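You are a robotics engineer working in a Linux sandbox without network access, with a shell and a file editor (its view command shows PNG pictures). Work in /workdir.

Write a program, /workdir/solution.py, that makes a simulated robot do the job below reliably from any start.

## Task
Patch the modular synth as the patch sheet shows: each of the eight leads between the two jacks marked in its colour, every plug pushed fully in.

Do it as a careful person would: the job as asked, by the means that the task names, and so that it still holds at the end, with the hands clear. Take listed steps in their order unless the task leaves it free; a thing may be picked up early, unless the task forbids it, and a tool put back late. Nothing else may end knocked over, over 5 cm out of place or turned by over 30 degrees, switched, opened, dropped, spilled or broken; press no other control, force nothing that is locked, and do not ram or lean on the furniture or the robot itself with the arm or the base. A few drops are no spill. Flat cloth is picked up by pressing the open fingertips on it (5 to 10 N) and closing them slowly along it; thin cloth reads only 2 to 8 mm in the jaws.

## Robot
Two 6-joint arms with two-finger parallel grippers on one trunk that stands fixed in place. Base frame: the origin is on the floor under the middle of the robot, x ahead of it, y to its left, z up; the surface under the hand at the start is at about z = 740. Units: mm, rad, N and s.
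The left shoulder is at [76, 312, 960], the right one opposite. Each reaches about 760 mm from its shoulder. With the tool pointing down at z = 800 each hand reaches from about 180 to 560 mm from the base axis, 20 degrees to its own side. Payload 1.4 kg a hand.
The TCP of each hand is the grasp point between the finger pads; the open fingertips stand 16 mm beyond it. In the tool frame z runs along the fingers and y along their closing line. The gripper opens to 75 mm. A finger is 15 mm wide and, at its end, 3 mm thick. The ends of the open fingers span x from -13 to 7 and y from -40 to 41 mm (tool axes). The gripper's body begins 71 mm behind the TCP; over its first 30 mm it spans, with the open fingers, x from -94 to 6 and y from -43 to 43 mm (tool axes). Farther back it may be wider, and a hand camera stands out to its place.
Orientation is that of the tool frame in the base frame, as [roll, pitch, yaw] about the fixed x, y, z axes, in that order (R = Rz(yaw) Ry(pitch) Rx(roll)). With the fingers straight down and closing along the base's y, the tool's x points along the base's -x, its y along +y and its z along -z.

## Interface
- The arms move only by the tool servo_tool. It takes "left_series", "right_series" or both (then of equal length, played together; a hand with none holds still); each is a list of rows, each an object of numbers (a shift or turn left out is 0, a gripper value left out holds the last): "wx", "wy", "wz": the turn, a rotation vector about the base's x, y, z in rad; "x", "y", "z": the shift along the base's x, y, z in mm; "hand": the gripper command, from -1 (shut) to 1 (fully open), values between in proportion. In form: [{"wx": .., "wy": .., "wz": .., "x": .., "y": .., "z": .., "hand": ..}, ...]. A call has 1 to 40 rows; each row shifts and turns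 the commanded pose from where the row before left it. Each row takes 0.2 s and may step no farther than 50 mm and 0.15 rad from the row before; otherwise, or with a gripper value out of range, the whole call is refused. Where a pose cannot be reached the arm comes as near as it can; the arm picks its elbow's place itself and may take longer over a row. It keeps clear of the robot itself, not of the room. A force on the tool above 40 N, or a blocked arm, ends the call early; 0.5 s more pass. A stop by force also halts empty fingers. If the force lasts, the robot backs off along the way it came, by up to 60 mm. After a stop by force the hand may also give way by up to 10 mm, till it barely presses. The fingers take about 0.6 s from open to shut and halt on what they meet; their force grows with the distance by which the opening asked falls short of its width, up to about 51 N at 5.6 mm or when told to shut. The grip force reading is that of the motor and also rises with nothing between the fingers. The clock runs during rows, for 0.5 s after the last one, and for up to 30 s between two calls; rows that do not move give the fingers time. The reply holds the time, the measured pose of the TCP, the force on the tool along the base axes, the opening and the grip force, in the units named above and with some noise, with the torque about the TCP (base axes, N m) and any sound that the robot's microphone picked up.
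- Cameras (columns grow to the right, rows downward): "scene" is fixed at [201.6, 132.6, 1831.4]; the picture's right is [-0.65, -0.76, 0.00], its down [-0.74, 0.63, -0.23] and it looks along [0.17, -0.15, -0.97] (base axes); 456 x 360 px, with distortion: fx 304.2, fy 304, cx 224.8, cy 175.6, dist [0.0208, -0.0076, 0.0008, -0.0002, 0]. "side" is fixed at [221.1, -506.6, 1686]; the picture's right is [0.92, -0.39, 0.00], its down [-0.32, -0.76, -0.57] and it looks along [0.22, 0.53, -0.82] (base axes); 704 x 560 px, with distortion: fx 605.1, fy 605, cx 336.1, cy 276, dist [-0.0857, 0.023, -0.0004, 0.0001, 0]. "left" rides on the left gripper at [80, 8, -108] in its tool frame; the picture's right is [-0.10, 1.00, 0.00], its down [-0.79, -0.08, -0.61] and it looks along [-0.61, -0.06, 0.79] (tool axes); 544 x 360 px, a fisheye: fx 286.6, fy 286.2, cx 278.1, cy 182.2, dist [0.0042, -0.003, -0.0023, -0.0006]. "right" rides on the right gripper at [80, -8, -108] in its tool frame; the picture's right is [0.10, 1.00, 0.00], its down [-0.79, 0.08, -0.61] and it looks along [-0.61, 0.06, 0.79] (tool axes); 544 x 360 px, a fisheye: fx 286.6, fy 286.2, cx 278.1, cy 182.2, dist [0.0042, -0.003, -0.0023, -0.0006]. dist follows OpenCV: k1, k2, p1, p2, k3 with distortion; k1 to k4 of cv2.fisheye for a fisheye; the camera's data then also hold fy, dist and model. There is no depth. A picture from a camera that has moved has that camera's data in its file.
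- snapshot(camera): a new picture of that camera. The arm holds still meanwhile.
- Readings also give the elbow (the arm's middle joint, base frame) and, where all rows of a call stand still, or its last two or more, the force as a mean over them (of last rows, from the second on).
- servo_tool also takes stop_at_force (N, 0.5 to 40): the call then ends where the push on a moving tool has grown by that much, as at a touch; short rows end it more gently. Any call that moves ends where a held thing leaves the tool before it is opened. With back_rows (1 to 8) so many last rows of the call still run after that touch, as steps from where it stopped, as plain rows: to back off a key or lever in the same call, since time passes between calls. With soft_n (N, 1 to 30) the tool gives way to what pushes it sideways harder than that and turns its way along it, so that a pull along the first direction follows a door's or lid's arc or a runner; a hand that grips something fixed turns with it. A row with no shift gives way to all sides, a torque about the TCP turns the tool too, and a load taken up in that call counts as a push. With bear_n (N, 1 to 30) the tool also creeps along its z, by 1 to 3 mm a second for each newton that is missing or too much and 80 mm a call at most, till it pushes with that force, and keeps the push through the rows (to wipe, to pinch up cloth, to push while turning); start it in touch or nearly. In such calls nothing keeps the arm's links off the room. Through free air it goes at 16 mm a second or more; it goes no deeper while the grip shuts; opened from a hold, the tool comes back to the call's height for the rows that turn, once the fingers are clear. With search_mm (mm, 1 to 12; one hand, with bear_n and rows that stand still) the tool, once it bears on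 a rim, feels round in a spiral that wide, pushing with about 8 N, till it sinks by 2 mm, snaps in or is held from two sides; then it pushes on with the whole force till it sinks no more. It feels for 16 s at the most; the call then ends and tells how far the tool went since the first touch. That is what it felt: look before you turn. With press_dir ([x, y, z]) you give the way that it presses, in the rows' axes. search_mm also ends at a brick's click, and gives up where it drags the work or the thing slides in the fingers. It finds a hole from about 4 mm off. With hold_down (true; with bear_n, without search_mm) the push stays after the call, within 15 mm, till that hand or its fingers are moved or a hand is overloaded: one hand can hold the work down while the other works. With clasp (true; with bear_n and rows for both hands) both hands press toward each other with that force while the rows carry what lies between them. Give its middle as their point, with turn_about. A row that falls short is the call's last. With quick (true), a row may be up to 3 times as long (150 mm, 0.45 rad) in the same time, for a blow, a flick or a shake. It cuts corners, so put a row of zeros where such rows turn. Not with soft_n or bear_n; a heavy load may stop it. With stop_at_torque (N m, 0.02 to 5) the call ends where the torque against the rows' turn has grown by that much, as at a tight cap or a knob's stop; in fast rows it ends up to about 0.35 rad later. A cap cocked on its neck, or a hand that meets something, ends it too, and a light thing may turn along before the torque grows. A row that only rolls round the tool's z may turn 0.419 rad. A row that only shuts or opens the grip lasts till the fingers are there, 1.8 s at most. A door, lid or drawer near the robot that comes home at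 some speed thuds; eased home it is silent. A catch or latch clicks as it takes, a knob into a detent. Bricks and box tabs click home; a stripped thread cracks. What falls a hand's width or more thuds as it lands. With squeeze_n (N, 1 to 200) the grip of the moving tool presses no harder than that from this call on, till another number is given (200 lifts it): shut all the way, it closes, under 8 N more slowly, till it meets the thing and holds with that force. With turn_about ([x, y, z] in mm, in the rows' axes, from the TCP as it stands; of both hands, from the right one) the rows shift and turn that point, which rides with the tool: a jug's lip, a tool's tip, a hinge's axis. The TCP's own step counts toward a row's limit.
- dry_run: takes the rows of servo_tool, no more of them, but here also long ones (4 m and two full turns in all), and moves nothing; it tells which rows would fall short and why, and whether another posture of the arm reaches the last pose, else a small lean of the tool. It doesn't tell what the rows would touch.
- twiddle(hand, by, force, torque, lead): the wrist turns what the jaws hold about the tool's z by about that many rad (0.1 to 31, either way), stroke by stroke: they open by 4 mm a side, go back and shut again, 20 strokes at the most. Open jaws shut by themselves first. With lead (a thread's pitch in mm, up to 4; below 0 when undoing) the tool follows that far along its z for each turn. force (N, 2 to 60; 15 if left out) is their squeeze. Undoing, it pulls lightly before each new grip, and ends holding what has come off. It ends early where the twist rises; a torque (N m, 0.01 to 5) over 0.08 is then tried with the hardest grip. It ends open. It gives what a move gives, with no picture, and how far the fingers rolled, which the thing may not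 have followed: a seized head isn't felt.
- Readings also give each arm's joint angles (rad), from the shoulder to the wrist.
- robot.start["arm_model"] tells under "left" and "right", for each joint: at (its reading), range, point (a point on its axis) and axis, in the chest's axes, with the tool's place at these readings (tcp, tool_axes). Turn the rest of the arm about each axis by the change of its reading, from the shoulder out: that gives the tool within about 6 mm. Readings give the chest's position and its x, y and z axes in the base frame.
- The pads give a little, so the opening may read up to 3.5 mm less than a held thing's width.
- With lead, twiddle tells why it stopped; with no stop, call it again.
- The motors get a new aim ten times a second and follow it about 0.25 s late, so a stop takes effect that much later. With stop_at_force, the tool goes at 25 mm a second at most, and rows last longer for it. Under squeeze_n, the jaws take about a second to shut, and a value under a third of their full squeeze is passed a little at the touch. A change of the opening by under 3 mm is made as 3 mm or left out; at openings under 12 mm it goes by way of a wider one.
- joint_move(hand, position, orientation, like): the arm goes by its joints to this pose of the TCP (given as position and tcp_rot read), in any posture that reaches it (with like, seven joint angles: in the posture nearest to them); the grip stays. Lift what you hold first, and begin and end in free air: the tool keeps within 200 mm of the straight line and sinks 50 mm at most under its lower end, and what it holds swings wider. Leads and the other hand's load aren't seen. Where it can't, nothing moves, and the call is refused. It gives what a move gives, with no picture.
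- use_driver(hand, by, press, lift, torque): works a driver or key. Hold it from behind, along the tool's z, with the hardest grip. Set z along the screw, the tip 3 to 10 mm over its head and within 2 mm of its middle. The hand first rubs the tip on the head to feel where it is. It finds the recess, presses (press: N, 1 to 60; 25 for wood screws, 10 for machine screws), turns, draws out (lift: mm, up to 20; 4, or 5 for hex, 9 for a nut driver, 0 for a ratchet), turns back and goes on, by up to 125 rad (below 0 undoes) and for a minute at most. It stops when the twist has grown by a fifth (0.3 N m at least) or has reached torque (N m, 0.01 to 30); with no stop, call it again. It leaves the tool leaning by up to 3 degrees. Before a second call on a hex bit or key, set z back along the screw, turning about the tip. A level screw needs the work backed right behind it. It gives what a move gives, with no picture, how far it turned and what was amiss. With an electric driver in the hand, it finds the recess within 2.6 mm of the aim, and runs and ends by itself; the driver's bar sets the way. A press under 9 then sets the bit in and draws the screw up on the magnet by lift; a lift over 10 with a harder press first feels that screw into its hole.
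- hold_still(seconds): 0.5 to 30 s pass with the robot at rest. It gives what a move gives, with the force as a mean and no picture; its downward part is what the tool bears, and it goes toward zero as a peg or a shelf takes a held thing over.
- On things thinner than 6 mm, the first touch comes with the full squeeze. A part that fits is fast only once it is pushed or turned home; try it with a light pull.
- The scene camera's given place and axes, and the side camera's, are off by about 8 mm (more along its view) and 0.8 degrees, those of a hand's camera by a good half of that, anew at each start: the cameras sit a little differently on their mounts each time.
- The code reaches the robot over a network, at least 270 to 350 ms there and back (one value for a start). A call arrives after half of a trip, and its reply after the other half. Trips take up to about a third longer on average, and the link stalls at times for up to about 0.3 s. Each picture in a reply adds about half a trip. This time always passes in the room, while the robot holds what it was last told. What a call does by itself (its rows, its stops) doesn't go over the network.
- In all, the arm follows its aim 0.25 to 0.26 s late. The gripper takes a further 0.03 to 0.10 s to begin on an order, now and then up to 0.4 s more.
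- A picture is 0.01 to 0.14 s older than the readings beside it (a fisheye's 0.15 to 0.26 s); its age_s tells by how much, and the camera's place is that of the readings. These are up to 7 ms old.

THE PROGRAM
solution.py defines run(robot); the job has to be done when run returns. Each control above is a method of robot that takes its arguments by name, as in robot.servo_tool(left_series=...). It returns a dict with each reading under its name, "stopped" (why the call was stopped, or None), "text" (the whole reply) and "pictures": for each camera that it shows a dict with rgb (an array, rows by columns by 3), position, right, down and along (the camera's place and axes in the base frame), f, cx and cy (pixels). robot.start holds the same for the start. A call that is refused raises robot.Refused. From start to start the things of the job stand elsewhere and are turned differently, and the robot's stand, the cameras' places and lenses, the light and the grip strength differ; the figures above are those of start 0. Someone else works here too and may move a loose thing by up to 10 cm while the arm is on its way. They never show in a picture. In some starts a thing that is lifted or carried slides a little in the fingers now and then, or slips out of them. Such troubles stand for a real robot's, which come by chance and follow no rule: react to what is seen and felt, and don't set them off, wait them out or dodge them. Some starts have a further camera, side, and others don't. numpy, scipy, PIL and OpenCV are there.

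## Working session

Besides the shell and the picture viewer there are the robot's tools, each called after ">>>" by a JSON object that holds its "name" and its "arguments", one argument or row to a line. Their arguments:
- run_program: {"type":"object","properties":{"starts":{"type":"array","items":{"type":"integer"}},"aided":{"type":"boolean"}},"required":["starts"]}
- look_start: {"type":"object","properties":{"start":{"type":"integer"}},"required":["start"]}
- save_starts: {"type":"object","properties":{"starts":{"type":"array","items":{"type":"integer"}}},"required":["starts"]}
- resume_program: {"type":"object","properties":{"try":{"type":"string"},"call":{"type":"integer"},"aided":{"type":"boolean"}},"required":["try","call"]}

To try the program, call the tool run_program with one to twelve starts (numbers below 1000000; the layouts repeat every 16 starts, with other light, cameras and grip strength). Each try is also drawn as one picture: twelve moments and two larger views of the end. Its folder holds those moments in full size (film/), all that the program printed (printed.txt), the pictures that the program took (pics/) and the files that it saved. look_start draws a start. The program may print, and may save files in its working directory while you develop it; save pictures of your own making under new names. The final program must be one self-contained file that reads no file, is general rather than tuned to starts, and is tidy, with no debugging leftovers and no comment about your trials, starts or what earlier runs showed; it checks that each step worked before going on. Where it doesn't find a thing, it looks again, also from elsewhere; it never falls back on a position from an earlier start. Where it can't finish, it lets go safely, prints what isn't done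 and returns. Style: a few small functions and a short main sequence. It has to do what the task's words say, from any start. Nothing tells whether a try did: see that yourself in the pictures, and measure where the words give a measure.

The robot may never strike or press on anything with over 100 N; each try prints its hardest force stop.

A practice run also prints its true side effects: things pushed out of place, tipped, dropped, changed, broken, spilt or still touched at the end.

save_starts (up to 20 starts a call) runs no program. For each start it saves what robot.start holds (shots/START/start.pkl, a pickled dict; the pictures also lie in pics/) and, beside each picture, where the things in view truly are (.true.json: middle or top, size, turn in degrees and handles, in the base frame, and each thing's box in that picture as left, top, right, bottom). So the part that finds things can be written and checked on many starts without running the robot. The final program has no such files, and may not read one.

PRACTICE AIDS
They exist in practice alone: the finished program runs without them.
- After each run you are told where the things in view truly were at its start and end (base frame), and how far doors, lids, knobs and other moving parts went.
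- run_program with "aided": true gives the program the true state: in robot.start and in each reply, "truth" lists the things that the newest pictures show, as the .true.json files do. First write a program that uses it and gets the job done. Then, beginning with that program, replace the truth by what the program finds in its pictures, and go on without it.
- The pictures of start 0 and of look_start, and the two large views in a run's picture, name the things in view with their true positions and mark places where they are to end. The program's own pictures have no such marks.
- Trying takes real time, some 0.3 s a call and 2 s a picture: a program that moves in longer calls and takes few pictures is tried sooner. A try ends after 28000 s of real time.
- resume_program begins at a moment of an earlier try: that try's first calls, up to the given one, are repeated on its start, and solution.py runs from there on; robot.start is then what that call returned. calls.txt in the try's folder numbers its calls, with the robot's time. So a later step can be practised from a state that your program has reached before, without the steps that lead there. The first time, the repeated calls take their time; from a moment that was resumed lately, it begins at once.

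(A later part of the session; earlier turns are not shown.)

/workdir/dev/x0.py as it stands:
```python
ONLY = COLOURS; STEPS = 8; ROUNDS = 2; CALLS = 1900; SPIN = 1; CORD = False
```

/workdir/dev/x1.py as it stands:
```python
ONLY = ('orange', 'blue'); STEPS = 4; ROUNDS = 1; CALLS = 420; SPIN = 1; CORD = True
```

```bash
cd /workdir && cat src/h_plug_in.py src/y_main.py
```

```text
# ---------------------------------------------------------------- plugging in

LEAN = np.radians(54)
PECKS = (((0.5, 0), (2, 0), (-1, 0)), ((0.5, 0), (0.5, 1.2), (0.5, -1.2), (2.2, 0), (-1.2, 0)))


def plan_insertion(bench, arm, jack, tip, slant):
    """The cost and the tool axes of the best way to hold a plug over a jack, or None."""
    hole = bench.jack(jack)
    square = np.arctan2(bench.synth[1][1, 0], bench.synth[1][0, 0])
    azimuth, tilt = grid(square + np.radians(np.arange(-65, 66, 5)), np.radians([6, 4, 2, 0, -2, -4]))
    R = leaning(azimuth, slant - tilt)
    _, margin, gap = bench.clearance(arm, hole - 11 * UP - R @ tip, R, 9)
    margin = np.minimum(margin, inverse(arm.hand, hole + 30 * UP - R @ tip, R)[1])
    cost = (np.abs(azimuth - square) + 1.5 * np.abs(azimuth - arm.radial(hole)) + 200 * tilt ** 2
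            + 12 * np.maximum(slant - tilt - LEAN, 0) + np.maximum(2.5 - gap, 0) / 2 + 6 * np.maximum(0.25 - margin, 0))
    cost[(margin < 0.04) | (gap < -4)] = np.inf
    return (cost.min(), R[cost.argmin()]) if np.isfinite(cost.min()) else None


def tip_at(slant, reach):
    return GRIP_POINT + reach * np.array([np.sin(slant), 0, np.cos(slant)])


def reachable_jacks(bench, colour):
    """For each arm that reaches an open jack of a lead, the cost of each such jack; the back row comes first."""
    reachable = {}
    for arm in bench.arms.values():
        for jack in bench.open_jacks(colour):
            plan = plan_insertion(bench, arm, jack, tip_at(0.92, TIP_REACH), 0.92)
            if plan:
                reachable.setdefault(arm, {})[jack] = plan[0] - 2 * jack[0]
    return reachable


def holding_axes(bench, arm, jack):
    plan = plan_insertion(bench, arm, jack, arm.tip, arm.slant())
    if not plan or plan[1][2, 2] > -0.48:
        raise Setback('the plug cannot be brought to the jack as it is held')
    R = plan[1]
    say('plan', jack, arm.hand, 'az', np.degrees(np.arctan2(R[1, 2], R[0, 2])), 'lean', np.degrees(np.arccos(-R[2, 2])), 'cost', plan[0])
    return R


def watch_lowering(bench, arm, hole, R, swing, rise):
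    """Lowers the held plug toward a jack; gives the views of its own camera and those from the side."""
    other = bench.arms[OTHER[arm.hand]]
    way = [arm.solve(hole + height * UP + aside * R[:, 1] - R @ arm.tip, R) for height, aside in ((48, 6), (32, -6), (16, 0))]
    balls, radii = arm.outline(np.array([arm.joints(), way[0], way[-1]]))
    offset = -220 * tilted(np.arctan2(R[1, 2], R[0, 2]) + swing * SIDE[arm.hand], rise)
    goal = viewpoint(bench, other, around(hole + 28 * UP, 12, 12, 22), offset, (balls.reshape(-1, 3), np.tile(radii, 3)))
    other.follow([raised(other, other.joints(), 900), raised(other, goal, 900), goal], opening=0, still=2)
    own, side = [], [bench.look(other)]
    for goal in way:
        carry(arm, [goal] * 2, 15)
        own.append(bench.look(arm))
        side.append(bench.look(other, 3 if side[-1].met else 7))
    park(other)
    return own, side


def measure_grip(bench, arm, jack, R, round_):
    """Finds with both cameras how the plug sits in the fingers; tells whether they showed it clearly."""
    hole = bench.jack(jack)
    carry(arm, [arm.solve(hole + 70 * UP - 40 * unit(R[:, 2] * [1, 1, 0]) - R @ arm.tip, R)], 20)
    own, side = watch_lowering(bench, arm, hole, R, *((1.3, 0.42), (1.05, 0.6), (1.5, 0.65))[round_])
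    tip, contrast = held_tip(own, arm.mount, arm.tip, arm.axis)
    say('held', (tip - arm.tip) @ arm.axis, tip[1], contrast, [v.met for v in own], [v.met for v in side], norm(side[-1].t - hole))
    if contrast < 0.12 or not own[-1].met or not side[-1].met:
        return False
    rec('grip', tip0=arm.tip, axis0=arm.axis, tip=tip, hole=hole, colour=arm.colour, hand=arm.hand)
    tip1 = tip
    tip, axis, clarity = held_plug(side, [arm.tool_of(view) for view in own], tip, arm.axis, unit(tip - arm.mount[0]), arm.doubt)
    say('side', (tip - tip1) @ unit(tip - arm.mount[0]), np.degrees(np.arctan2(axis[0], axis[2]) - arm.slant()), clarity, 'tilt', np.degrees(np.arccos(-(R @ axis)[2])), truth(arm.colour))
    if clarity > 0.18:
        arm.tip, arm.axis = tip, axis
    return clarity > 0.18


def hover(bench, arm, aim, R):
    """Brings the held tip to just above a point."""
    for height in (5, 2.5, 2, 2):
        arm.move(aim + height * UP - R @ arm.tip, R, step=6, still=1)
        if not bench.look(arm, 4).met and not bench.look(arm).met:
            raise Setback('the panel is not to be seen')
        miss = arm.tip_place() - aim
        say('hover', miss)
        if height < 5 and norm(miss[:2]) < 0.9 and 0.5 < miss[2] < 3.5:
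            return


def press(bench, arm, hole, most, deepest=np.inf):
    """Pushes the held plug down, harder each time, till it snaps in or that force or depth is reached."""
    most = min(most, 4300 / abs(jacobian(arm.hand, arm.joints(), hole)[2, 3]))
    depths, felt = [hole[2] - arm.tip_place()[2]] * 2, np.zeros(3)
    while not arm.snapped and depths[-1] < deepest and max(felt[2], -0.65 * arm.force[2]) < (most if depths[-1] > 2.6 else 9):
        spin = 0.08 * (-1) ** len(depths) * (depths[-1] > 2.6) * SPIN
        arm.nudge(-max(depths[-1] - depths[-2], 0) * UP, 0.3 * felt * [1, 1, 0] - 4.5 * UP, spin)
        seen = not arm.snapped and bench.look(arm, 4).met
        depths.append(hole[2] - arm.tip_place()[2] if seen else depths[-1])
        felt = arm.read('force') * (1 if depths[-1] > 2.6 else UP)
        say('push', seen, arm.tip_place() - hole, 'cmd', arm.force, 'felt', arm.read('force'), [t for t in truth(arm.colour) if norm(t[0] - hole) < 30])
    arm.relax()
    return depths[-1]


def find_hole(bench, arm, hole, R, pecks):
    """Sets the tip on the jack and pushes; where it doesn't sink in, tries a little to one side. Gives the depth."""
    for ahead, aside in pecks:
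        aim = hole + ahead * unit(R[:, 2] * [1, 1, 0]) + aside * R[:, 1]
        hover(bench, arm, aim, R)
        arm.nudge((aim - arm.tip_place()) * [0.7, 0.7, 1])
        depth = press(bench, arm, hole, 14, 6.5)
        if depth > 5.2 or arm.snapped:
            return depth
        arm.shift((depth + 5) * UP, step=4)
        if depth > 3:
            break
    return 0


def set_in_jack(bench, arm, jack):
    """Puts the pin of the held plug so far into a jack that the plug stands there by itself; gives the depth."""
    arm.snapped, pecks = False, list(PECKS)
    carry(arm, [raised(arm, arm.joints(), 850)], 20)
    for round_ in range(3):
        if pecks and measure_grip(bench, arm, jack, holding_axes(bench, arm, jack), round_):
            depth = find_hole(bench, arm, bench.jack(jack), holding_axes(bench, arm, jack), pecks.pop(0))
            if depth or arm.snapped:
                return depth
        arm.shift(25 * UP, step=10)
    raise Setback('the hole was not found')


def upright_hold(bench, arm, jack):
    """The most upright hold on a plug in a jack, where the wrist is strongest: cost, tool axes and slant."""
    for slant in np.radians([20, 26, 32, 38, 44, 50]):
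        plan = plan_insertion(bench, arm, jack, tip_at(slant, TIP_REACH + 1.5) + [3, 0, -2], slant)
        if plan:
            return plan[0] + 10 * slant, plan[1], slant
    return np.inf, None, None


def regrip(bench, arm, goal, R):
    p, now = arm.pose()
    way = turn(np.outer([0.25, 0.5, 0.75, 1], rotvec(R @ now.T))) @ now
    arm.follow([arm.solve(*pose) for pose in zip(np.linspace(p, goal + 3 * UP, 5)[1:], way)], step=8, still=1)
    for _ in range(4):
        bench.look(arm)
        say('regrip', arm.pose()[0] - goal)
        if norm(arm.pose()[0] - goal) < 2:
            break
        arm.move(goal, R, step=4, still=1)
    arm.grip(0)


def press_home(bench, arm, jack, depth):
    """With the open fingers beside a plug that is partly in: takes it anew and presses till it snaps."""
    hole = bench.jack(jack)
    _, R, slant = upright_hold(bench, arm, jack)
    if R is None:
        raise Setback('the plug cannot be pressed from here')
    say('upright', np.degrees(slant))
    arm.axis, arm.tip = about(1, slant) @ UP, tip_at(slant, TIP_REACH + 1.5) + [3, 0, -2]
    for most in (26, 30, 32):
        arm.grip(20)
        regrip(bench, arm, hole - min(depth, 9) * UP - R @ arm.tip, R)
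        if arm.read('opening') < 6.5:
            break
        depth = press(bench, arm, hole, most)
        if arm.snapped:
            return
    if arm.read('opening') < 10:
        bench.plugged.discard(jack)
    raise Setback('the plug did not snap in')


def seat(bench, arm, jack, depth):
    """Presses a plug home that stands in its jack, and draws the hand back."""
    if not arm.snapped:
        arm.grip(20)
        press_home(bench, arm, jack, depth)
    bench.seated.add(jack)
    arm.grip(NARROW)
    arm.shift(-45 * arm.pose()[1][:, 2], step=12)


def return_to(bench, jack):
    """Brings open fingers back to a plug that stands in its jack; gives the arm."""
    arm = min(bench.arms.values(), key=lambda arm: upright_hold(bench, arm, jack)[0])
    _, R, slant = upright_hold(bench, arm, jack)
    if R is None:
        raise Setback('the jack is out of reach')
    arm.snapped, goal = False, bench.jack(jack) - R @ tip_at(slant, TIP_REACH)
    travel(bench, arm, arm.solve(goal - 60 * R[:, 2], R), opening=20, still=1)
    bench.look(arm)
    arm.move(goal - 25 * R[:, 2], R, step=8, still=1)
    bench.look(arm)
    return arm


# ---------------------------------------------------------------- the job

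def best_grasp(bench, plugs, arms, loose):
    """The best choice of arm and plug, given a cost for each arm; None if there is none."""
    choices = [(grasp.cost + cost - 8 * plug.score + RNG.random(), arm, plug) for arm, cost in arms.items()
               for plug in plugs for grasp in [plan_grasp(bench, arm, plug, loose)] if grasp]
    return min(choices, key=lambda choice: choice[0])[1:] if choices else None


def move_lead(bench, colour, plugs, setbacks):
    """Lays a plug that no arm can take for plugging where one can."""
    choice = best_grasp(bench, plugs, dict.fromkeys(bench.arms.values(), 0), True)
    if len(bench.open_jacks(colour)) == 2 and (not choice or setbacks % 3 == 2 or colour in CORD):
        return fetch_by_cord(bench, colour, plugs[0])
    if not choice:
        raise Setback('no plug can be reached')
    say('relocate', colour, choice[0].hand)
    take(bench, choice[0], colour, choice[1], loose=True)
    lay_down(bench, choice[0], colour)


def plug_one_end(bench, colour, setbacks):
    plugs = find_lead(bench, colour, setbacks % 2 == 0)
    jacks = reachable_jacks(bench, colour)
    choice = best_grasp(bench, plugs, {arm: min(costs.values()) for arm, costs in jacks.items()}, False)
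    if not choice:
        return move_lead(bench, colour, plugs, setbacks)
    arm, plug = choice
    arm.colour = colour
    jack = min(jacks[arm], key=jacks[arm].get)
    say('take', colour, arm.hand, jack)
    take(bench, arm, colour, plug)
    if len(bench.open_jacks(colour)) == 2:
        swing_over(bench, arm, colour, bench.before_synth(jack_place(jack)[1], 75))
    depth = set_in_jack(bench, arm, jack)
    bench.plugged.add(jack)
    seat(bench, arm, jack, depth)
    say('DONE', colour, jack, arm.snapped)


def tried(step, *args):
    """Runs a step and tells whether it went through."""
    try:
        step(*args)
    except Setback as setback:
        say('SETBACK', step.__name__, [a for a in args if isinstance(a, str)], setback)
        return False
    return True


def put_away(bench, arm, colour):
    """Lays down a held plug; whatever else may hang in the fingers is brought low over the table."""
    if arm.holds_plug():
        arm.shift(30 * UP, step=6)
    if not (arm.holds_plug() and tried(lay_down, bench, arm, colour)) and arm.pose()[0][2] > 840:
        spot = bench.before_synth(np.clip(bench.local(arm.pose()[0])[1], -170, 170), 85)
        arm.follow([raised(arm, arm.joints(), 880), hanging_over(arm, spot, 900), hanging_over(arm, spot, 800)])


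def free_hand(bench, arm, colour):
    """Empties a hand after a setback, and draws it back."""
    at_jack = any(norm(arm.pose()[0] - bench.jack(jack)) < 40 for jack in bench.plugged - bench.seated)
    if arm.width is not None and not at_jack:
        tried(put_away, bench, arm, colour)
    if arm.width is not None or arm.pose()[0][2] < 850:
        tried(let_go, arm)


def next_step(bench, colour, setbacks):
    calibrate_arms(bench)
    for jack in bench.patch[colour]:
        if jack in bench.plugged - bench.seated:
            return seat(bench, return_to(bench, jack), jack, 7)
    plug_one_end(bench, colour, setbacks)


def patch_lead(bench, colour):
    setbacks = 0
    for _ in range(STEPS):
        if bench.seated.issuperset(bench.patch[colour]) or Proxy.n > CALLS:
            return
        if not tried(next_step, bench, colour, setbacks):
            setbacks += 1
            for arm in bench.arms.values():
                free_hand(bench, arm, colour)
            if setbacks % 2 == 0:
                tried(check_synth, bench)


def run(robot):
    bench = Bench(robot)
    if all(any(tried(step, bench) for _ in range(2)) for step in (find_synth, read_patch, survey_leads)):
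        for colour in ROUNDS * [c for c in sorted(COLOURS, key=lambda colour: bench.patch[colour][1][1]) if c in ONLY]:
            patch_lead(bench, colour)
    for arm in bench.arms.values():
        tried(park, arm)
    missing = [colour for colour in COLOURS if not bench.seated.issuperset(bench.patch.get(colour, [None]))]
    print('Not patched: ' + ', '.join(missing) if missing else 'All leads are patched.')
```

```bash
cd /workdir && echo "ONLY = COLOURS; STEPS = 8; ROUNDS = 2; CALLS = 2600; SPIN = 1; CORD = ()" > dev/x0.py && echo "ONLY = ('orange', 'blue'); STEPS = 5; ROUNDS = 1; CALLS = 600; SPIN = 1; CORD = ()" > dev/x1.py && cp -r src src_ctx7 && dev/mk.sh dev/x0.py && cat dev/n.sh dev/s.sh dev/seg.sh dev/pv.py dev/lib.py; ls; df -h . | tail -1; nproc
```

```text
#!/bin/bash
# n.sh run start : compact notes
sed -E 's/array\(//g; s/np\.float64\(([^)]*)\)/\1/g; s/np\.int64\(([^)]*)\)/\1/g; s/\.0([],) ])/\1/g; s/([0-9])\.([], ])/\1\2/g; s/ +/ /g; s/\[ /[/g; s/ \]/]/g; s/\]\)/]/g; s/ ,/,/g' /workdir/runs/$(printf %03d $1)_start$2/notes.txt
#!/bin/bash
# s.sh run start : main events only
/workdir/dev/n.sh $1 $2 | grep -E "take |DONE|SETBACK|STOP|relocate|end real|Error|File|heard [^s]" | sed -E 's/^\[([0-9]+) [0-9]+s\]/\1/; s/SETBACK/!!/; s/DONE [a-z]+ \(.*\) /ok /; s/take //; s/\(([01]), ([0-9]+)\)/\1.\2/; s/ True//' | cut -c1-110 | tr '\n' ';' ; echo
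#!/bin/bash
# seg.sh run start from to [grep]
/workdir/dev/n.sh $1 $2 | awk -v a=$3 -v b=$4 '{n=substr($1,2)+0; if(n>=a&&n<=b) print}' | sed -E 's/^\[([0-9]+) [0-9]+s\]/\1/; s/(\.[0-9])[0-9]/\1/g' | grep -E "${5:-.}" | cut -c1-170
from lib import *
# pv.py run:start n,n,n [cols] [scale] : logged pictures ; n@x/y/z/r crops round a point
L=Log(sys.argv[1]); ims=[]; sc=float(sys.argv[3]) if len(sys.argv)>3 and 0 else 1
for w in sys.argv[2].split(','):
    n=int(w); n=min(L.snaps,key=lambda m:abs(m-n)); im=L.img(n)
    if len(sys.argv)>5:
        x0,y0,x1,y1=map(int,sys.argv[5].split(',')); im=cv2.putText(im[y0:y1,x0:x1].copy(),str(n),(2,10),0,.35,(255,255,0))
    ims.append(im)
mont(ims,int(sys.argv[3]) if len(sys.argv)>3 else 3,float(sys.argv[4]) if len(sys.argv)>4 else 1)
import glob,pickle,sys
for f in sorted(glob.glob('/workdir/src/[a-y]_*.py')): exec(compile(open(f).read(),f,'exec'))
np.set_printoptions(precision=2,suppress=True,linewidth=200)
from mont import mont,snaps,rundir
def start(s): return pickle.load(open(f'/workdir/shots/{s}/start.pkl','rb'))
def given(p):
    u,_,v=np.linalg.svd(np.array([p['right'],p['down'],p['along']],float).T); return np.array(p['position'],float),u@v
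def rpose(st,h): return np.array(st[h+'_position']),Rotation.from_euler('xyz',st[h+'_tcp_rot']).as_matrix()
def draw(im,uv,s,col=(255,0,0),r=1):
    for u in np.asarray(uv).reshape(-1,2):
        if np.abs(u).max()<5000: cv2.circle(im,tuple(((u+.5)*s*16-8).astype(int)),int(r*16),col,-1,cv2.LINE_AA,4)
    return im
def big(rgb,s): return cv2.resize(np.clip(rgb,0,255).astype(np.uint8),None,fx=s,fy=s,interpolation=cv2.INTER_CUBIC)
class Log:
    def __init__(s,r):
        s.dir=rundir(r); s.calls={}; s.looks={}; s.recs=[]
        with open(s.dir+'/log.pk','rb') as f:
            while True:
                try: k,n,kw=pickle.load(f)
                except Exception: break
                if k=='start': s.start=kw['r']
                elif k=='call': s.calls[n]=kw
                elif k=='look': s.looks[n]=kw
                else: s.recs.append((k,n,kw))
        s.snaps=[n for n,c in s.calls.items() if c['name']=='snapshot']
    def pic(s,n):
        c=s.calls[n]; p=c['r']['pictures'][c['kw']['camera']]; return dict(p,rgb=cv2.imdecode(p['rgb'],1))
    def view(s,n):
        l=s.looks[n]; a=l['state']['arms'][l['hand']]; v=View(s.pic(n),*a['mount']); v.clear=gripper_mask(v,l['opening']); v.white=a['white']; v.t,v.R,v.met=l['t'],l['R'],l['met']; v.synth=l['state']['synth']; v.mount=a['mount']; return v
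    def img(s,n,flip=True):
        im=s.pic(n)['rgb']; im=(im[::-1,::-1] if flip else im).copy(); return cv2.putText(im,s.dir.split('_')[-1][5:]+':'+str(n)+s.calls[n]['kw']['camera'][0],(3,14),0,.5,(255,255,0),1,cv2.LINE_AA)
    def truth(s,n,c): return [(t['centre'],t.get('tilt')) for t in s.calls[n]['r'].get('truth') or [] if t['name'].startswith(c) and 'plug' in t['name']]
def runs(r): return [f"{r}:{d.split('start')[-1]}" for d in sorted(glob.glob(f'/workdir/runs/{r:03d}_start*'),key=lambda d:int(d.split('start')[-1]))]
dev
pics
runs
shots
solution.py
src
src_ctx4
src_ctx5
src_ctx6
src_ctx7
start0
v
/dev/vda        252G  4.7G   77G   6% /
2
```

>>> {"name": "run_program", "arguments": {
  "starts": [1,4,7,10],
  "aided": true
}}

```text
start 1: the program ran to its end; ended at 4592 s after 2611 calls; force stops 23, the hardest at 64 N; side effects: modular was pushed out of place; picture: runs/024_start1/film.png
truly, at the start (base frame, mm): red synth lead middle [487.0, 323.0, 742.0]; red patch plug middle [499.0, 222.0, 745.0], turned -156.0 degrees; red patch plug middle [537.0, 234.0, 745.0], turned 9.0 degrees; orange synth lead middle [574.0, -416.0, 742.0]; orange patch plug middle [586.0, -314.0, 745.0], turned 171.0 degrees; orange patch plug middle [624.0, -326.0, 745.0], turned -153.0 degrees; yellow synth lead middle [315.0, -401.0, 742.0]; yellow patch plug middle [339.0, -302.0, 745.0], turned 161.0 degrees; yellow patch plug middle [376.0, -319.0, 745.0], turned -131.0 degrees; green synth lead middle [412.0, 207.0, 742.0]; green patch plug middle [378.0, 108.0, 745.0], turned 5.0 degrees; green patch plug middle [417.0, 113.0, 745.0], turned -167.0 degrees; blue synth lead middle [644.0, 313.0, 742.0]; blue patch plug middle [586.0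, 228.0, 745.0], turned -36.0 degrees; blue patch plug middle [622.0, 213.0, 745.0], turned -43.0 degrees; purple synth lead middle [424.0, -318.0, 742.0]
truly, at the end (base frame, mm): red synth lead middle [353.0, -52.0, 807.0]; red patch plug middle [419.0, -46.0, 803.0], turned 170.0 degrees; red patch plug middle [391.0, -12.0, 803.0], turned -32.0 degrees; orange synth lead middle [448.0, -57.0, 825.0]; orange patch plug middle [402.0, -127.0, 804.0], turned 29.0 degrees; orange patch plug middle [396.0, 15.0, 803.0], turned 45.0 degrees; yellow synth lead middle [450.0, -79.0, 823.0]; yellow patch plug middle [408.0, -100.0, 804.0], turned 11.0 degrees; yellow patch plug middle [385.0, -39.0, 804.0], turned -37.0 degrees; green synth lead middle [391.0, -194.0, 805.0]; green patch plug middle [417.0, -226.0, 800.0], turned 8.0 degrees; green patch plug middle [457.0, -284.0, 776.0], turned 49.0 degrees; blue synth lead middle [368.0, 105.0, 745.0]; blue patch plug middle [394.0, 103.0, 745.0], turned 96.0 degrees; blue patch plug middle [366.0, 236.0, 745.0], turned 170.0 degrees; purple synth lead middle [295.0, -351.0, 689.0]
Not patched: green, blue, purple, pink, black

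start 4: the program ran to its end; ended at 3976 s after 2006 calls; force stops 0; side effects: modular was pushed out of place; patch pink is still touched; picture: runs/024_start4/film.png
truly, at the start (base frame, mm): red synth lead middle [507.0, 469.0, 742.0]; red patch plug middle [508.0, 366.0, 745.0], turned -161.0 degrees; red patch plug middle [547.0, 375.0, 745.0], turned 3.0 degrees; orange synth lead middle [612.0, -246.0, 742.0]; orange patch plug middle [626.0, -144.0, 745.0], turned 170.0 degrees; orange patch plug middle [664.0, -157.0, 745.0], turned -154.0 degrees; yellow synth lead middle [317.0, -260.0, 742.0]; yellow patch plug middle [326.0, -158.0, 745.0], turned 173.0 degrees; yellow patch plug middle [364.0, -169.0, 745.0], turned -108.0 degrees; green synth lead middle [462.0, 310.0, 742.0]; green patch plug middle [391.0, 238.0, 745.0], turned -56.0 degrees; green patch plug middle [424.0, 215.0, 745.0], turned 155.0 degrees; blue synth lead middle [629.0, 480.0, 742.0]; blue patch plug middle [610.0, 379.0, 745.0], turned -11.0 degrees; blue patch plug middle [650.0, 380.0, 745.0], turned -18.0 degrees; purple synth lead middle [424.0, -117.0, 742.0]
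truly, at the end (base frame, mm): red synth lead middle [826.0, 419.0, 827.0]; red patch plug middle [794.0, 421.0, 803.0], turned 98.0 degrees; red patch plug middle [812.0, 461.0, 803.0], turned -123.0 degrees; orange synth lead middle [764.0, 410.0, 832.0]; orange patch plug middle [714.0, 401.0, 803.0], turned -45.0 degrees; orange patch plug middle [839.0, 468.0, 803.0], turned -114.0 degrees; yellow synth lead middle [753.0, 401.0, 825.0]; yellow patch plug middle [785.0, 454.0, 803.0], turned 44.0 degrees; yellow patch plug middle [741.0, 408.0, 803.0], turned -30.0 degrees; green synth lead middle [746.0, 380.0, 856.0]; green patch plug middle [687.0, 394.0, 803.0], turned 132.0 degrees; green patch plug middle [759.0, 447.0, 803.0], turned 89.0 degrees; blue synth lead middle [687.0, 363.0, 852.0]; blue patch plug middle [634.0, 380.0, 803.0], turned 120.0 degrees; blue patch plug middle [705.0, 434.0, 803.0], turned 99.0 degrees; purple synth lead middle [641.0, 377.0, 817.0]
Not patched: black

start 7: the program ran to its end; ended at 3125 s after 1807 calls; force stops 0; side effects: none; picture: runs/024_start7/film.png
truly, at the start (base frame, mm): red synth lead middle [547.0, 304.0, 743.0]; red patch plug middle [513.0, 209.0, 745.0], turned 174.0 degrees; red patch plug middle [552.0, 202.0, 745.0], turned -178.0 degrees; orange synth lead middle [584.0, -372.0, 742.0]; orange patch plug middle [583.0, -269.0, 745.0], turned 172.0 degrees; orange patch plug middle [622.0, -277.0, 745.0], turned -167.0 degrees; yellow synth lead middle [358.0, -386.0, 742.0]; yellow patch plug middle [332.0, -287.0, 745.0], turned -168.0 degrees; yellow patch plug middle [372.0, -285.0, 745.0], turned -132.0 degrees; green synth lead middle [492.0, 374.0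, 742.0]; green patch plug middle [489.0, 271.0, 745.0], turned -9.0 degrees; green patch plug middle [528.0, 278.0, 745.0], turned -176.0 degrees; blue synth lead middle [722.0, 343.0, 742.0]; blue patch plug middle [675.0, 251.0, 745.0], turned -28.0 degrees; blue patch plug middle [714.0, 240.0, 745.0], turned -35.0 degrees; purple synth lead middle [417.0, -381.0, 742.0]
truly, at the end (base frame, mm): red synth lead middle [549.0, 90.0, 833.0]; red patch plug middle [508.0, 79.0, 803.0], turned 165.0 degrees; red patch plug middle [474.0, 107.0, 803.0], turned 170.0 degrees; orange synth lead middle [491.0, 55.0, 823.0]; orange patch plug middle [507.0, -4.0, 803.0], turned 30.0 degrees; orange patch plug middle [474.0, 134.0, 803.0], turned -113.0 degrees; yellow synth lead middle [506.0, 73.0, 832.0]; yellow patch plug middle [507.0, 24.0, 803.0], turned 47.0 degrees; yellow patch plug middle [474.0, 79.0, 804.0], turned 32.0 degrees; green synth lead middle [507.0, -22.0, 824.0]; green patch plug middle [507.0, -31.0, 803.0], turned 152.0 degrees; green patch plug middle [474.0, 52.0, 803.0], turned -79.0 degrees; blue synth lead middle [475.0, -47.0, 812.0]; blue patch plug middle [507.0, -86.0, 803.0], turned -168.0 degrees; blue patch plug middle [425.0, -59.0, 753.0], turned 26.0 degrees; purple synth lead middle [541.0, -63.0, 832.0]
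Not patched: blue, black

start 10: the program ran to its end; ended at 3371 s after 1851 calls; force stops 0; side effects: patch orange a on the floor; patch orange b on the floor; picture: runs/024_start10/film.png
truly, at the start (base frame, mm): red synth lead middle [592.0, 318.0, 742.0]; red patch plug middle [561.0, 221.0, 745.0], turned -179.0 degrees; red patch plug middle [601.0, 216.0, 745.0], turned -15.0 degrees; orange synth lead middle [724.0, -224.0, 742.0]; orange patch plug middle [687.0, -128.0, 745.0], turned -161.0 degrees; orange patch plug middle [727.0, -121.0, 745.0], turned -125.0 degrees; yellow synth lead middle [386.0, -216.0, 742.0]; yellow patch plug middle [385.0, -113.0, 745.0], turned 178.0 degrees; yellow patch plug middle [425.0, -121.0, 745.0], turned -146.0 degrees; green synth lead middle [511.0, 377.0, 742.0]; green patch plug middle [476.0, 281.0, 745.0], turned -31.0 degrees; green patch plug middle [516.0, 275.0, 745.0], turned -176.0 degrees; blue synth lead middle [745.0, 285.0, 742.0]; blue patch plug middle [674.0, 212.0, 745.0], turned -46.0 degrees; blue patch plug middle [707.0, 190.0, 745.0], turned -53.0 degrees; purple synth lead middle [486.0, -343.0, 742.0]
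truly, at the end (base frame, mm): red synth lead middle [535.0, 87.0, 823.0]; red patch plug middle [523.0, 83.0, 803.0], turned 178.0 degrees; red patch plug middle [489.0, 111.0, 803.0], turned -20.0 degrees; orange synth lead middle [283.0, -165.0, 2.0]; orange patch plug middle [334.0, -270.0, 5.0], turned -164.0 degrees; orange patch plug middle [216.0, -253.0, 5.0], turned -20.0 degrees; yellow synth lead middle [561.0, 57.0, 826.0]; yellow patch plug middle [523.0, 28.0, 803.0], turned 34.0 degrees; yellow patch plug middle [489.0, 83.0, 803.0], turned 0.0 degrees; green synth lead middle [553.0, 33.0, 854.0]; green patch plug middle [523.0, -27.0, 803.0], turned 164.0 degrees; green patch plug middle [489.0, 56.0, 803.0], turned -142.0 degrees; blue synth lead middle [559.0, -16.0, 845.0]; blue patch plug middle [489.0, 1.0, 803.0], turned -139.0 degrees; blue patch plug middle [523.0, -82.0, 803.0], turned -139.0 degrees; purple synth lead middle [556.0, -59.0, 846.0]
Not patched: orange, pink
```

```bash
cd /workdir; for s in 1 4 7 10; do echo "== $s"; dev/s.sh 24 $s; done
```

```text
== 1
41 red left 1.2;102 ok;107 red left 0.1;174 ok;177 yellow right 1.4;246 ok;252 yellow left 0.2;311 ok;314 orange right 1.5;382 ok;388 orange left 0.0;475 STOP stopped in row 3 (left hand): the force on the tool passed its limit at 40 N (the readings are from a;475 !! next_step ['orange'] a move was stopped;564 !! next_step ['orange'] the plug did not snap in;566 STOP stopped in row 15 (left hand): the force on the tool passed its limit at 49 N (the readings are from ;566 !! lay_down ['orange'] a move was stopped;581 orange left 0.0;585 !! next_step ['orange'] the plug is no longer there;593 orange right 0.0;620 heard pop;649 !! next_step ['orange'] the hole was not found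;666 orange right 0.0;693 !! next_step ['orange'] the plug cannot be brought to the jack as it is held;707 orange right 0.0;719 !! next_step ['orange'] the plug was missed;731 orange right 0.0;794 ok;797 green left 1.6;854 !! next_step ['green'] the plug did not snap in;862 green right 1.6;920 !! next_step ['green'] the hole was not found;925 STOP stopped in row 7 (right hand): the force on the tool passed its limit at 53 N (the readings are from ;925 !! lay_down ['green'] a move was stopped;932 green right 1.6;936 !! next_step ['green'] the plug is no longer there;949 green right 1.6;954 STOP stopped in row 5 (right hand): the force on the tool passed its limit at 48 N (the readings are from ;954 !! next_step ['green'] a move was stopped;961 green right 1.6;965 !! next_step ['green'] the plug is no longer there;978 green right 1.6;982 !! next_step ['green'] the plug is no longer there;1017 relocate green right;1022 STOP stopped in row 3 (right hand): the force on the tool passed its limit at 55 N (the readings are from;1022 !! next_step ['green'] a move was stopped;1035 relocate green right;1040 STOP stopped in row 3 (right hand): the force on the tool passed its limit at 55 N (the readings are from;1040 !! next_step ['green'] a move was stopped;1048 relocate blue left;1075 blue left 1.8;1134 !! next_step ['blue'] the hole was not found;1158 blue left 1.8;1218 !! next_step ['blue'] the hole was not found;1237 blue left 1.8;1296 !! next_step ['blue'] the hole was not found;1319 blue left 1.8;1377 !! next_step ['blue'] the hole was not found;1395 blue left 1.8;1453 !! next_step ['blue'] the hole was not found;1481 blue left 1.8;1539 !! next_step ['blue'] the hole was not found;1558 blue left 1.8;1616 !! next_step ['blue'] the hole was not found;1631 purple right 1.9;1636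 STOP stopped in row 4 (right hand): the force on the tool passed its limit at 58 N (the readings are from;1636 !! next_step ['purple'] a move was stopped;1649 purple right 1.9;1654 STOP stopped in row 3 (right hand): the force on the tool passed its limit at 60 N (the readings are from;1654 !! next_step ['purple'] a move was stopped;1661 purple right 1.9;1666 STOP stopped in row 3 (right hand): the force on the tool passed its limit at 54 N (the readings are from;1666 !! next_step ['purple'] a move was stopped;1679 purple right 1.9;1684 STOP stopped in row 3 (right hand): the force on the tool passed its limit at 47 N (the readings are from;1684 !! next_step ['purple'] a move was stopped;1691 purple right 1.9;1696 STOP stopped in row 3 (right hand): the force on the tool passed its limit at 56 N (the readings are from;1696 !! next_step ['purple'] a move was stopped;1709 purple right 1.9;1714 STOP stopped in row 3 (right hand): the force on the tool passed its limit at 54 N (the readings are from;1714 !! next_step ['purple'] a move was stopped;1721 purple right 1.9;1726 STOP stopped in row 4 (right hand): the force on the tool passed its limit at 59 N (the readings are from;1726 !! next_step ['purple'] a move was stopped;1739 purple right 1.9;1744 STOP stopped in row 3 (right hand): the force on the tool passed its limit at 56 N (the readings are from;1744 !! next_step ['purple'] a move was stopped;1751 relocate black right;1755 !! next_step ['black'] the plug is no longer there;1768 black right 1.10;1773 STOP stopped in row 4 (right hand): the force on the tool passed its limit at 54 N (the readings are from;1773 !! next_step ['black'] a move was stopped;1785 STOP stopped in row 2 (right hand): the force on the tool passed its limit at 60 N (the readings are from;1785 !!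 next_step ['black'] a move was stopped;1798 relocate black right;1803 STOP stopped in row 2 (right hand): the force on the tool passed its limit at 59 N (the readings are from;1803 !! next_step ['black'] a move was stopped;1810 relocate black left;1815 !! next_step ['black'] the plug is no longer there;1867 STOP stopped in row 2 (right hand): the force on the tool passed its limit at 58 N (the readings are from;1867 !! next_step ['black'] a move was stopped;1874 relocate black right;1878 !! next_step ['black'] the plug is no longer there;1884 pink left 0.6;1943 !! next_step ['pink'] the hole was not found;1966 pink left 0.6;2025 !! next_step ['pink'] the hole was not found;2045 pink left 0.6;2103 !! next_step ['pink'] the hole was not found;2125 pink left 0.6;2183 !! next_step ['pink'] the hole was not found;2202 pink left 0.6;2260 !! next_step ['pink'] the hole was not found;2283 pink left 0.6;2342 !! next_step ['pink'] the hole was not found;2361 pink left 0.6;2420 !! next_step ['pink'] the hole was not found;2443 pink left 0.6;2501 !! next_step ['pink'] the hole was not found;2518 relocate green right;2523 STOP stopped in row 3 (right hand): the force on the tool passed its limit at 56 N (the readings are from;2523 !! next_step ['green'] a move was stopped;2536 relocate green right;2541 STOP stopped in row 3 (right hand): the force on the tool passed its limit at 64 N (the readings are from;2541 !! next_step ['green'] a move was stopped;2550 !! next_step ['green'] no part of the lead can be reached;2560 relocate green right;2565 STOP stopped in row 3 (right hand): the force on the tool passed its limit at 59 N (the readings are from;2565 !! next_step ['green'] a move was stopped;2572 relocate green right;2577 STOP stopped in row 3 (right hand): the force on the tool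 passed its limit at 55 N (the readings are from;2577 !! next_step ['green'] a move was stopped;2605 STOP stopped in row 4 (right hand): the force on the tool passed its limit at 52 N (the readings are from;2605 !! next_step ['green'] a move was stopped;2611 end real 6648.6;
== 4
37 red left 1.2;96 ok;100 red left 0.1;163 ok;166 yellow right 1.4;222 ok;227 yellow left 0.2;291 ok;294 orange right 1.5;356 ok;361 orange left 0.0;452 ok;454 green left 1.6;516 ok;520 green left 0.3;586 ok;588 relocate blue left;616 blue left 1.8;684 ok;689 blue left 0.5;754 ok;757 purple right 1.9;819 ok;825 purple left 0.7;853 !! next_step ['purple'] the plug cannot be brought to the jack as it is held;869 purple right 0.7;936 ok;938 relocate black right;965 black right 1.10;1028 ok;1060 !! next_step ['black'] no plug can be reached;1067 !! next_step ['black'] no plug can be reached;1077 !! next_step ['black'] a pose is out of reach;1100 !! next_step ['black'] no plug can be reached;1134 black right 0.8;1138 !! next_step ['black'] the plug is no longer there;1175 !! next_step ['black'] no plug can be reached;1180 pink left 1.11;1239 !! next_step ['pink'] the hole was not found;1256 pink left 1.11;1363 !! next_step ['pink'] the hole was not found;1379 pink left 1.11;1438 !! next_step ['pink'] the hole was not found;1456 pink left 1.11;1550 ok;1555 relocate pink right;1583 relocate pink left;1615 relocate pink right;1644 pink left 0.6;1709 ok;1710 heard pop;1754 !! next_step ['black'] the lead was not found;1800 !! next_step ['black'] the lead was not found;1848 !! next_step ['black'] the lead was not found;1857 !! next_step ['black'] a pose is out of reach;1902 !! next_step ['black'] the lead was not found;1946 !! next_step ['black'] the lead was not found;1994 !! next_step ['black'] the lead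 was not found;2003 !! next_step ['black'] a pose is out of reach;2006 heard pop;2006 end real 7117.05;
== 7
37 red left 1.2;102 ok;107 red left 0.1;198 ok;201 yellow right 1.4;270 ok;276 yellow right 0.2;341 ok;343 orange right 1.5;410 ok;416 orange left 0.0;478 ok;480 green left 1.6;545 ok;550 green left 0.3;614 ok;616 relocate blue left;644 blue left 1.8;708 ok;713 relocate blue right;743 blue left 0.5;771 !! next_step ['blue'] the plug cannot be brought to the jack as it is held;787 relocate blue left;817 blue right 0.5;829 !! next_step ['blue'] the plug was missed;840 relocate blue left;869 relocate blue right;894 purple right 1.9;960 ok;966 purple right 0.7;1026 ok;1028 black right 1.10;1092 ok;1102 black right 0.8;1106 !! next_step ['black'] the plug is no longer there;1119 black left 0.8;1126 !! next_step ['black'] the plug is no longer there;1140 black left 0.8;1147 !! next_step ['black'] the plug is no longer there;1159 black left 0.8;1164 !! next_step ['black'] the plug is no longer there;1178 black right 0.8;1182 !! next_step ['black'] the plug is no longer there;1195 black right 0.8;1199 !! next_step ['black'] the plug is no longer there;1214 black right 0.8;1218 !! next_step ['black'] the plug is no longer there;1224 pink left 1.11;1323 ok;1328 pink right 0.6;1427 ok;1433 relocate blue left;1463 relocate blue left;1492 relocate blue right;1521 relocate blue left;1550 blue right 0.5;1576 !! next_step ['blue'] the plug cannot be brought to the jack as it is held;1591 relocate blue right;1620 relocate blue left;1634 !! next_step ['blue'] there is no place to lay the plug;1635 !! lay_down ['blue'] there is no place to lay the plug;1647 relocate blue left;1663 !! next_step ['blue'] there is no place to lay the plug;1664 !! lay_down ['blue'] there is no place to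 lay the plug;1678 black right 0.8;1682 !! next_step ['black'] the plug is no longer there;1695 black right 0.8;1699 !! next_step ['black'] the plug is no longer there;1712 black right 0.8;1716 !! next_step ['black'] the plug is no longer there;1727 black right 0.8;1731 !! next_step ['black'] the plug is no longer there;1746 black left 0.8;1751 !! next_step ['black'] the plug is no longer there;1765 black right 0.8;1769 !! next_step ['black'] the plug is no longer there;1782 black right 0.8;1786 !! next_step ['black'] the plug is no longer there;1797 black right 0.8;1801 !! next_step ['black'] the plug is no longer there;1807 end real 4144.86;
== 10
36 red left 1.2;95 ok;100 red left 0.1;161 ok;164 yellow right 1.4;224 ok;230 yellow left 0.2;295 ok;322 heard thud, thud;351 !! next_step ['orange'] the lead was not found;381 !! next_step ['orange'] the lead was not found;413 !! next_step ['orange'] the lead was not found;443 !! next_step ['orange'] the lead was not found;475 !! next_step ['orange'] the lead was not found;485 !! next_step ['orange'] no part of the lead can be reached;522 !! next_step ['orange'] the lead was not found;524 green left 1.6;643 ok;648 green right 0.3;708 ok;711 relocate blue left;740 blue right 1.8;803 ok;809 blue right 0.5;873 ok;875 purple right 1.9;943 ok;949 purple right 0.7;1013 ok;1015 relocate black right;1043 black right 1.10;1136 ok;1142 black right 0.8;1202 ok;1205 pink left 1.11;1264 !! next_step ['pink'] the hole was not found;1281 pink left 1.11;1353 ok;1358 relocate pink right;1370 !! next_step ['pink'] there is no place to lay the plug;1371 !! lay_down ['pink'] there is no place to lay the plug;1380 relocate pink right;1405 relocate pink right;1432 relocate pink left;1460 relocate pink right;1472 !! next_step ['pink'] the plug was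 missed;1479 relocate pink right;1536 !! next_step ['orange'] the lead was not found;1547 orange left 1.5;1552 !! next_step ['orange'] the plug is no longer there;1589 !! next_step ['orange'] the lead was not found;1593 !! next_step ['orange'] a pose is out of reach;1603 !! next_step ['orange'] a pose is out of reach;1607 !! next_step ['orange'] a pose is out of reach;1617 !! next_step ['orange'] a pose is out of reach;1623 !! next_step ['orange'] a pose is out of reach;1630 relocate pink left;1659 relocate pink left;1687 relocate pink left;1716 relocate pink left;1745 relocate pink right;1757 !! next_step ['pink'] the plug was missed;1764 relocate pink right;1791 relocate pink right;1803 !! next_step ['pink'] the plug was missed;1812 pink right 0.6;1839 !! next_step ['pink'] the plug cannot be brought to the jack as it is held;1851 end real 4048.19;
```

View /workdir/runs/024_start4/film.png

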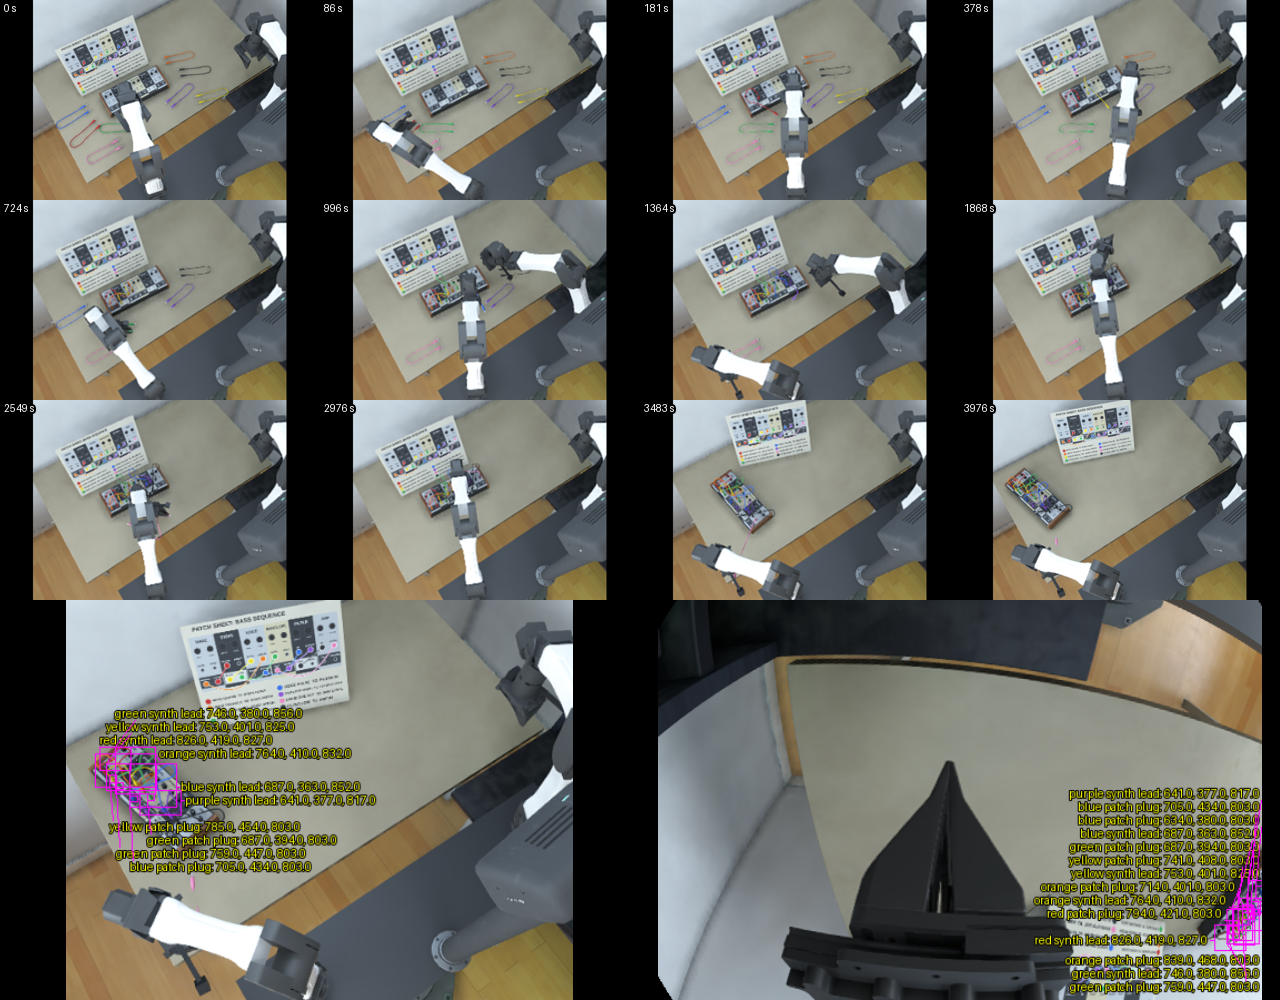

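```bash
cd /workdir && dev/seg.sh 24 4 1020 1260 'found|met|SETB|take|plan|held|side|hover|push|opening|lay' | cut -c1-200 | head -90
```

```text
1020 push 176 [0.0 -0.4 -8.6] cmd [-0.2 -0.1 -9] felt [-3.2 -2.9 9.2] []
1022 push 167 [-0.0 -0.5 -9.1] cmd [-1.1 -1.0 -13.5] felt [-1.2 -0.4 13.3] []
1023 push False [-1.7 0.4 -13.4] cmd [-1.5 -1.1 -18] felt [3 2 16.2] []
1031 met 130 []
1034 met 161 []
1037 met 116 []
1040 met 164 []
1040 found black [] []
1043 met 139 []
1046 met 147 []
1049 met 159 []
1052 met 114 []
1052 found black [] []
1054 met 143 []
1056 met 143 []
1058 met 127 [0.5, 0.5]
1060 met 144 [0.5, 0.5]
1060 found black [([717, 112, 764], 32, 21, 0.5)] []
1060 SETBACK next_step ['black'] no plug can be reached
1063 met 132 []
1065 met 0 []
1067 met 123 [0.7]
1067 found black [([711, 115, 768], -49, 19, 0.7)] []
1067 SETBACK next_step ['black'] no plug can be reached
1071 met 124 []
1074 met 104 [0.6]
1077 met 0 [0.6]
1077 SETBACK next_step ['black'] a pose is out of reach
1079 met 0 []
1082 met 78 []
1085 met 0 []
1088 met 0 []
1088 found black [] []
1091 met 148 []
1094 met 140 []
1097 met 168 []
1100 met 169 [0.6]
1100 found black [([716, 109, 766], 30, 15, 0.6)] []
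1100 SETBACK next_step ['black'] no plug can be reached
1105 met 130 []
1107 met 0 []
1109 met 0 []
1112 met 0 []
1112 found black [] []
1115 met 151 []
1118 met 139 []
1121 met 151 []
1124 met 172 []
1124 found black [] []
1126 met 133 []
1128 met 124 []
1131 met 116 [0.5]
1134 met 155 [0.5]
1134 found black [([656, -88, 781], 31, 23, 0.5)] []
1134 take black right (0, 8)
1136 met 0
1138 SETBACK next_step ['black'] the plug is no longer there
1144 met 0 []
1147 met 192 []
1150 met 0 []
1153 met 0 []
1153 found black [] []
1156 met 147 []
1159 met 143 []
1162 met 166 []
1165 met 154 []
1165 found black [] []
1167 met 129 []
1169 met 143 []
1172 met 124 [0.5]
1175 met 150 [0.5]
1175 found black [([709, 105, 768], -146, -9, 0.5)] []
1175 SETBACK next_step ['black'] no plug can be reached
1180 found pink [([372, 320, 744], -96, 0, 1), ([412, 316, 744], -96, 0, 0.9)] []
1180 take pink left (1, 11)
1182 met 0
1193 opening 8.4 tip [16.5 0 28.9] slant 53.9 cost 1.0 way [-0 0 -1] short 2.3 16.0
1197 plan (1, 11) left az -36.4 lean 53.9 cost 0.5
1210 held 0.9 -0.2 0.2 [0, 0, 0] [134, 139, 136, 132] 246.4
1211 plan (1, 11) left az -36.4 lean 53.9 cost 0.5
1224 held 0.9 -0.1 0.2 [0, 0, 0] [148, 147, 144, 134] 270.6
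1225 plan (1, 11) left az -36.4 lean 53.9 cost 0.5
1238 held 0.9 -0.2 0.2 [0, 0, 0] [145, 131, 107, 0] 241.6
1239 SETBACK next_step ['pink'] the hole was not found
1240 lay [351.9 113.3 744.5] -121.3 0 -0.5
1254 met 146 []
1256 met 134 [0.9]
1256 found pink [([463, 159, 744], -41, 0, 0.9), ([357, 122, 744], -142, 0, 0.9)] []
1256 take pink left (1, 11)
1258 met 0
```

```bash
cd /workdir && python dev/pv.py 24:4 1030,1032,1034,1036,1040,1042 3 1 2>&1 | tail -3; ls v | head -30
```

```text
a.png
b.png
c.png
```

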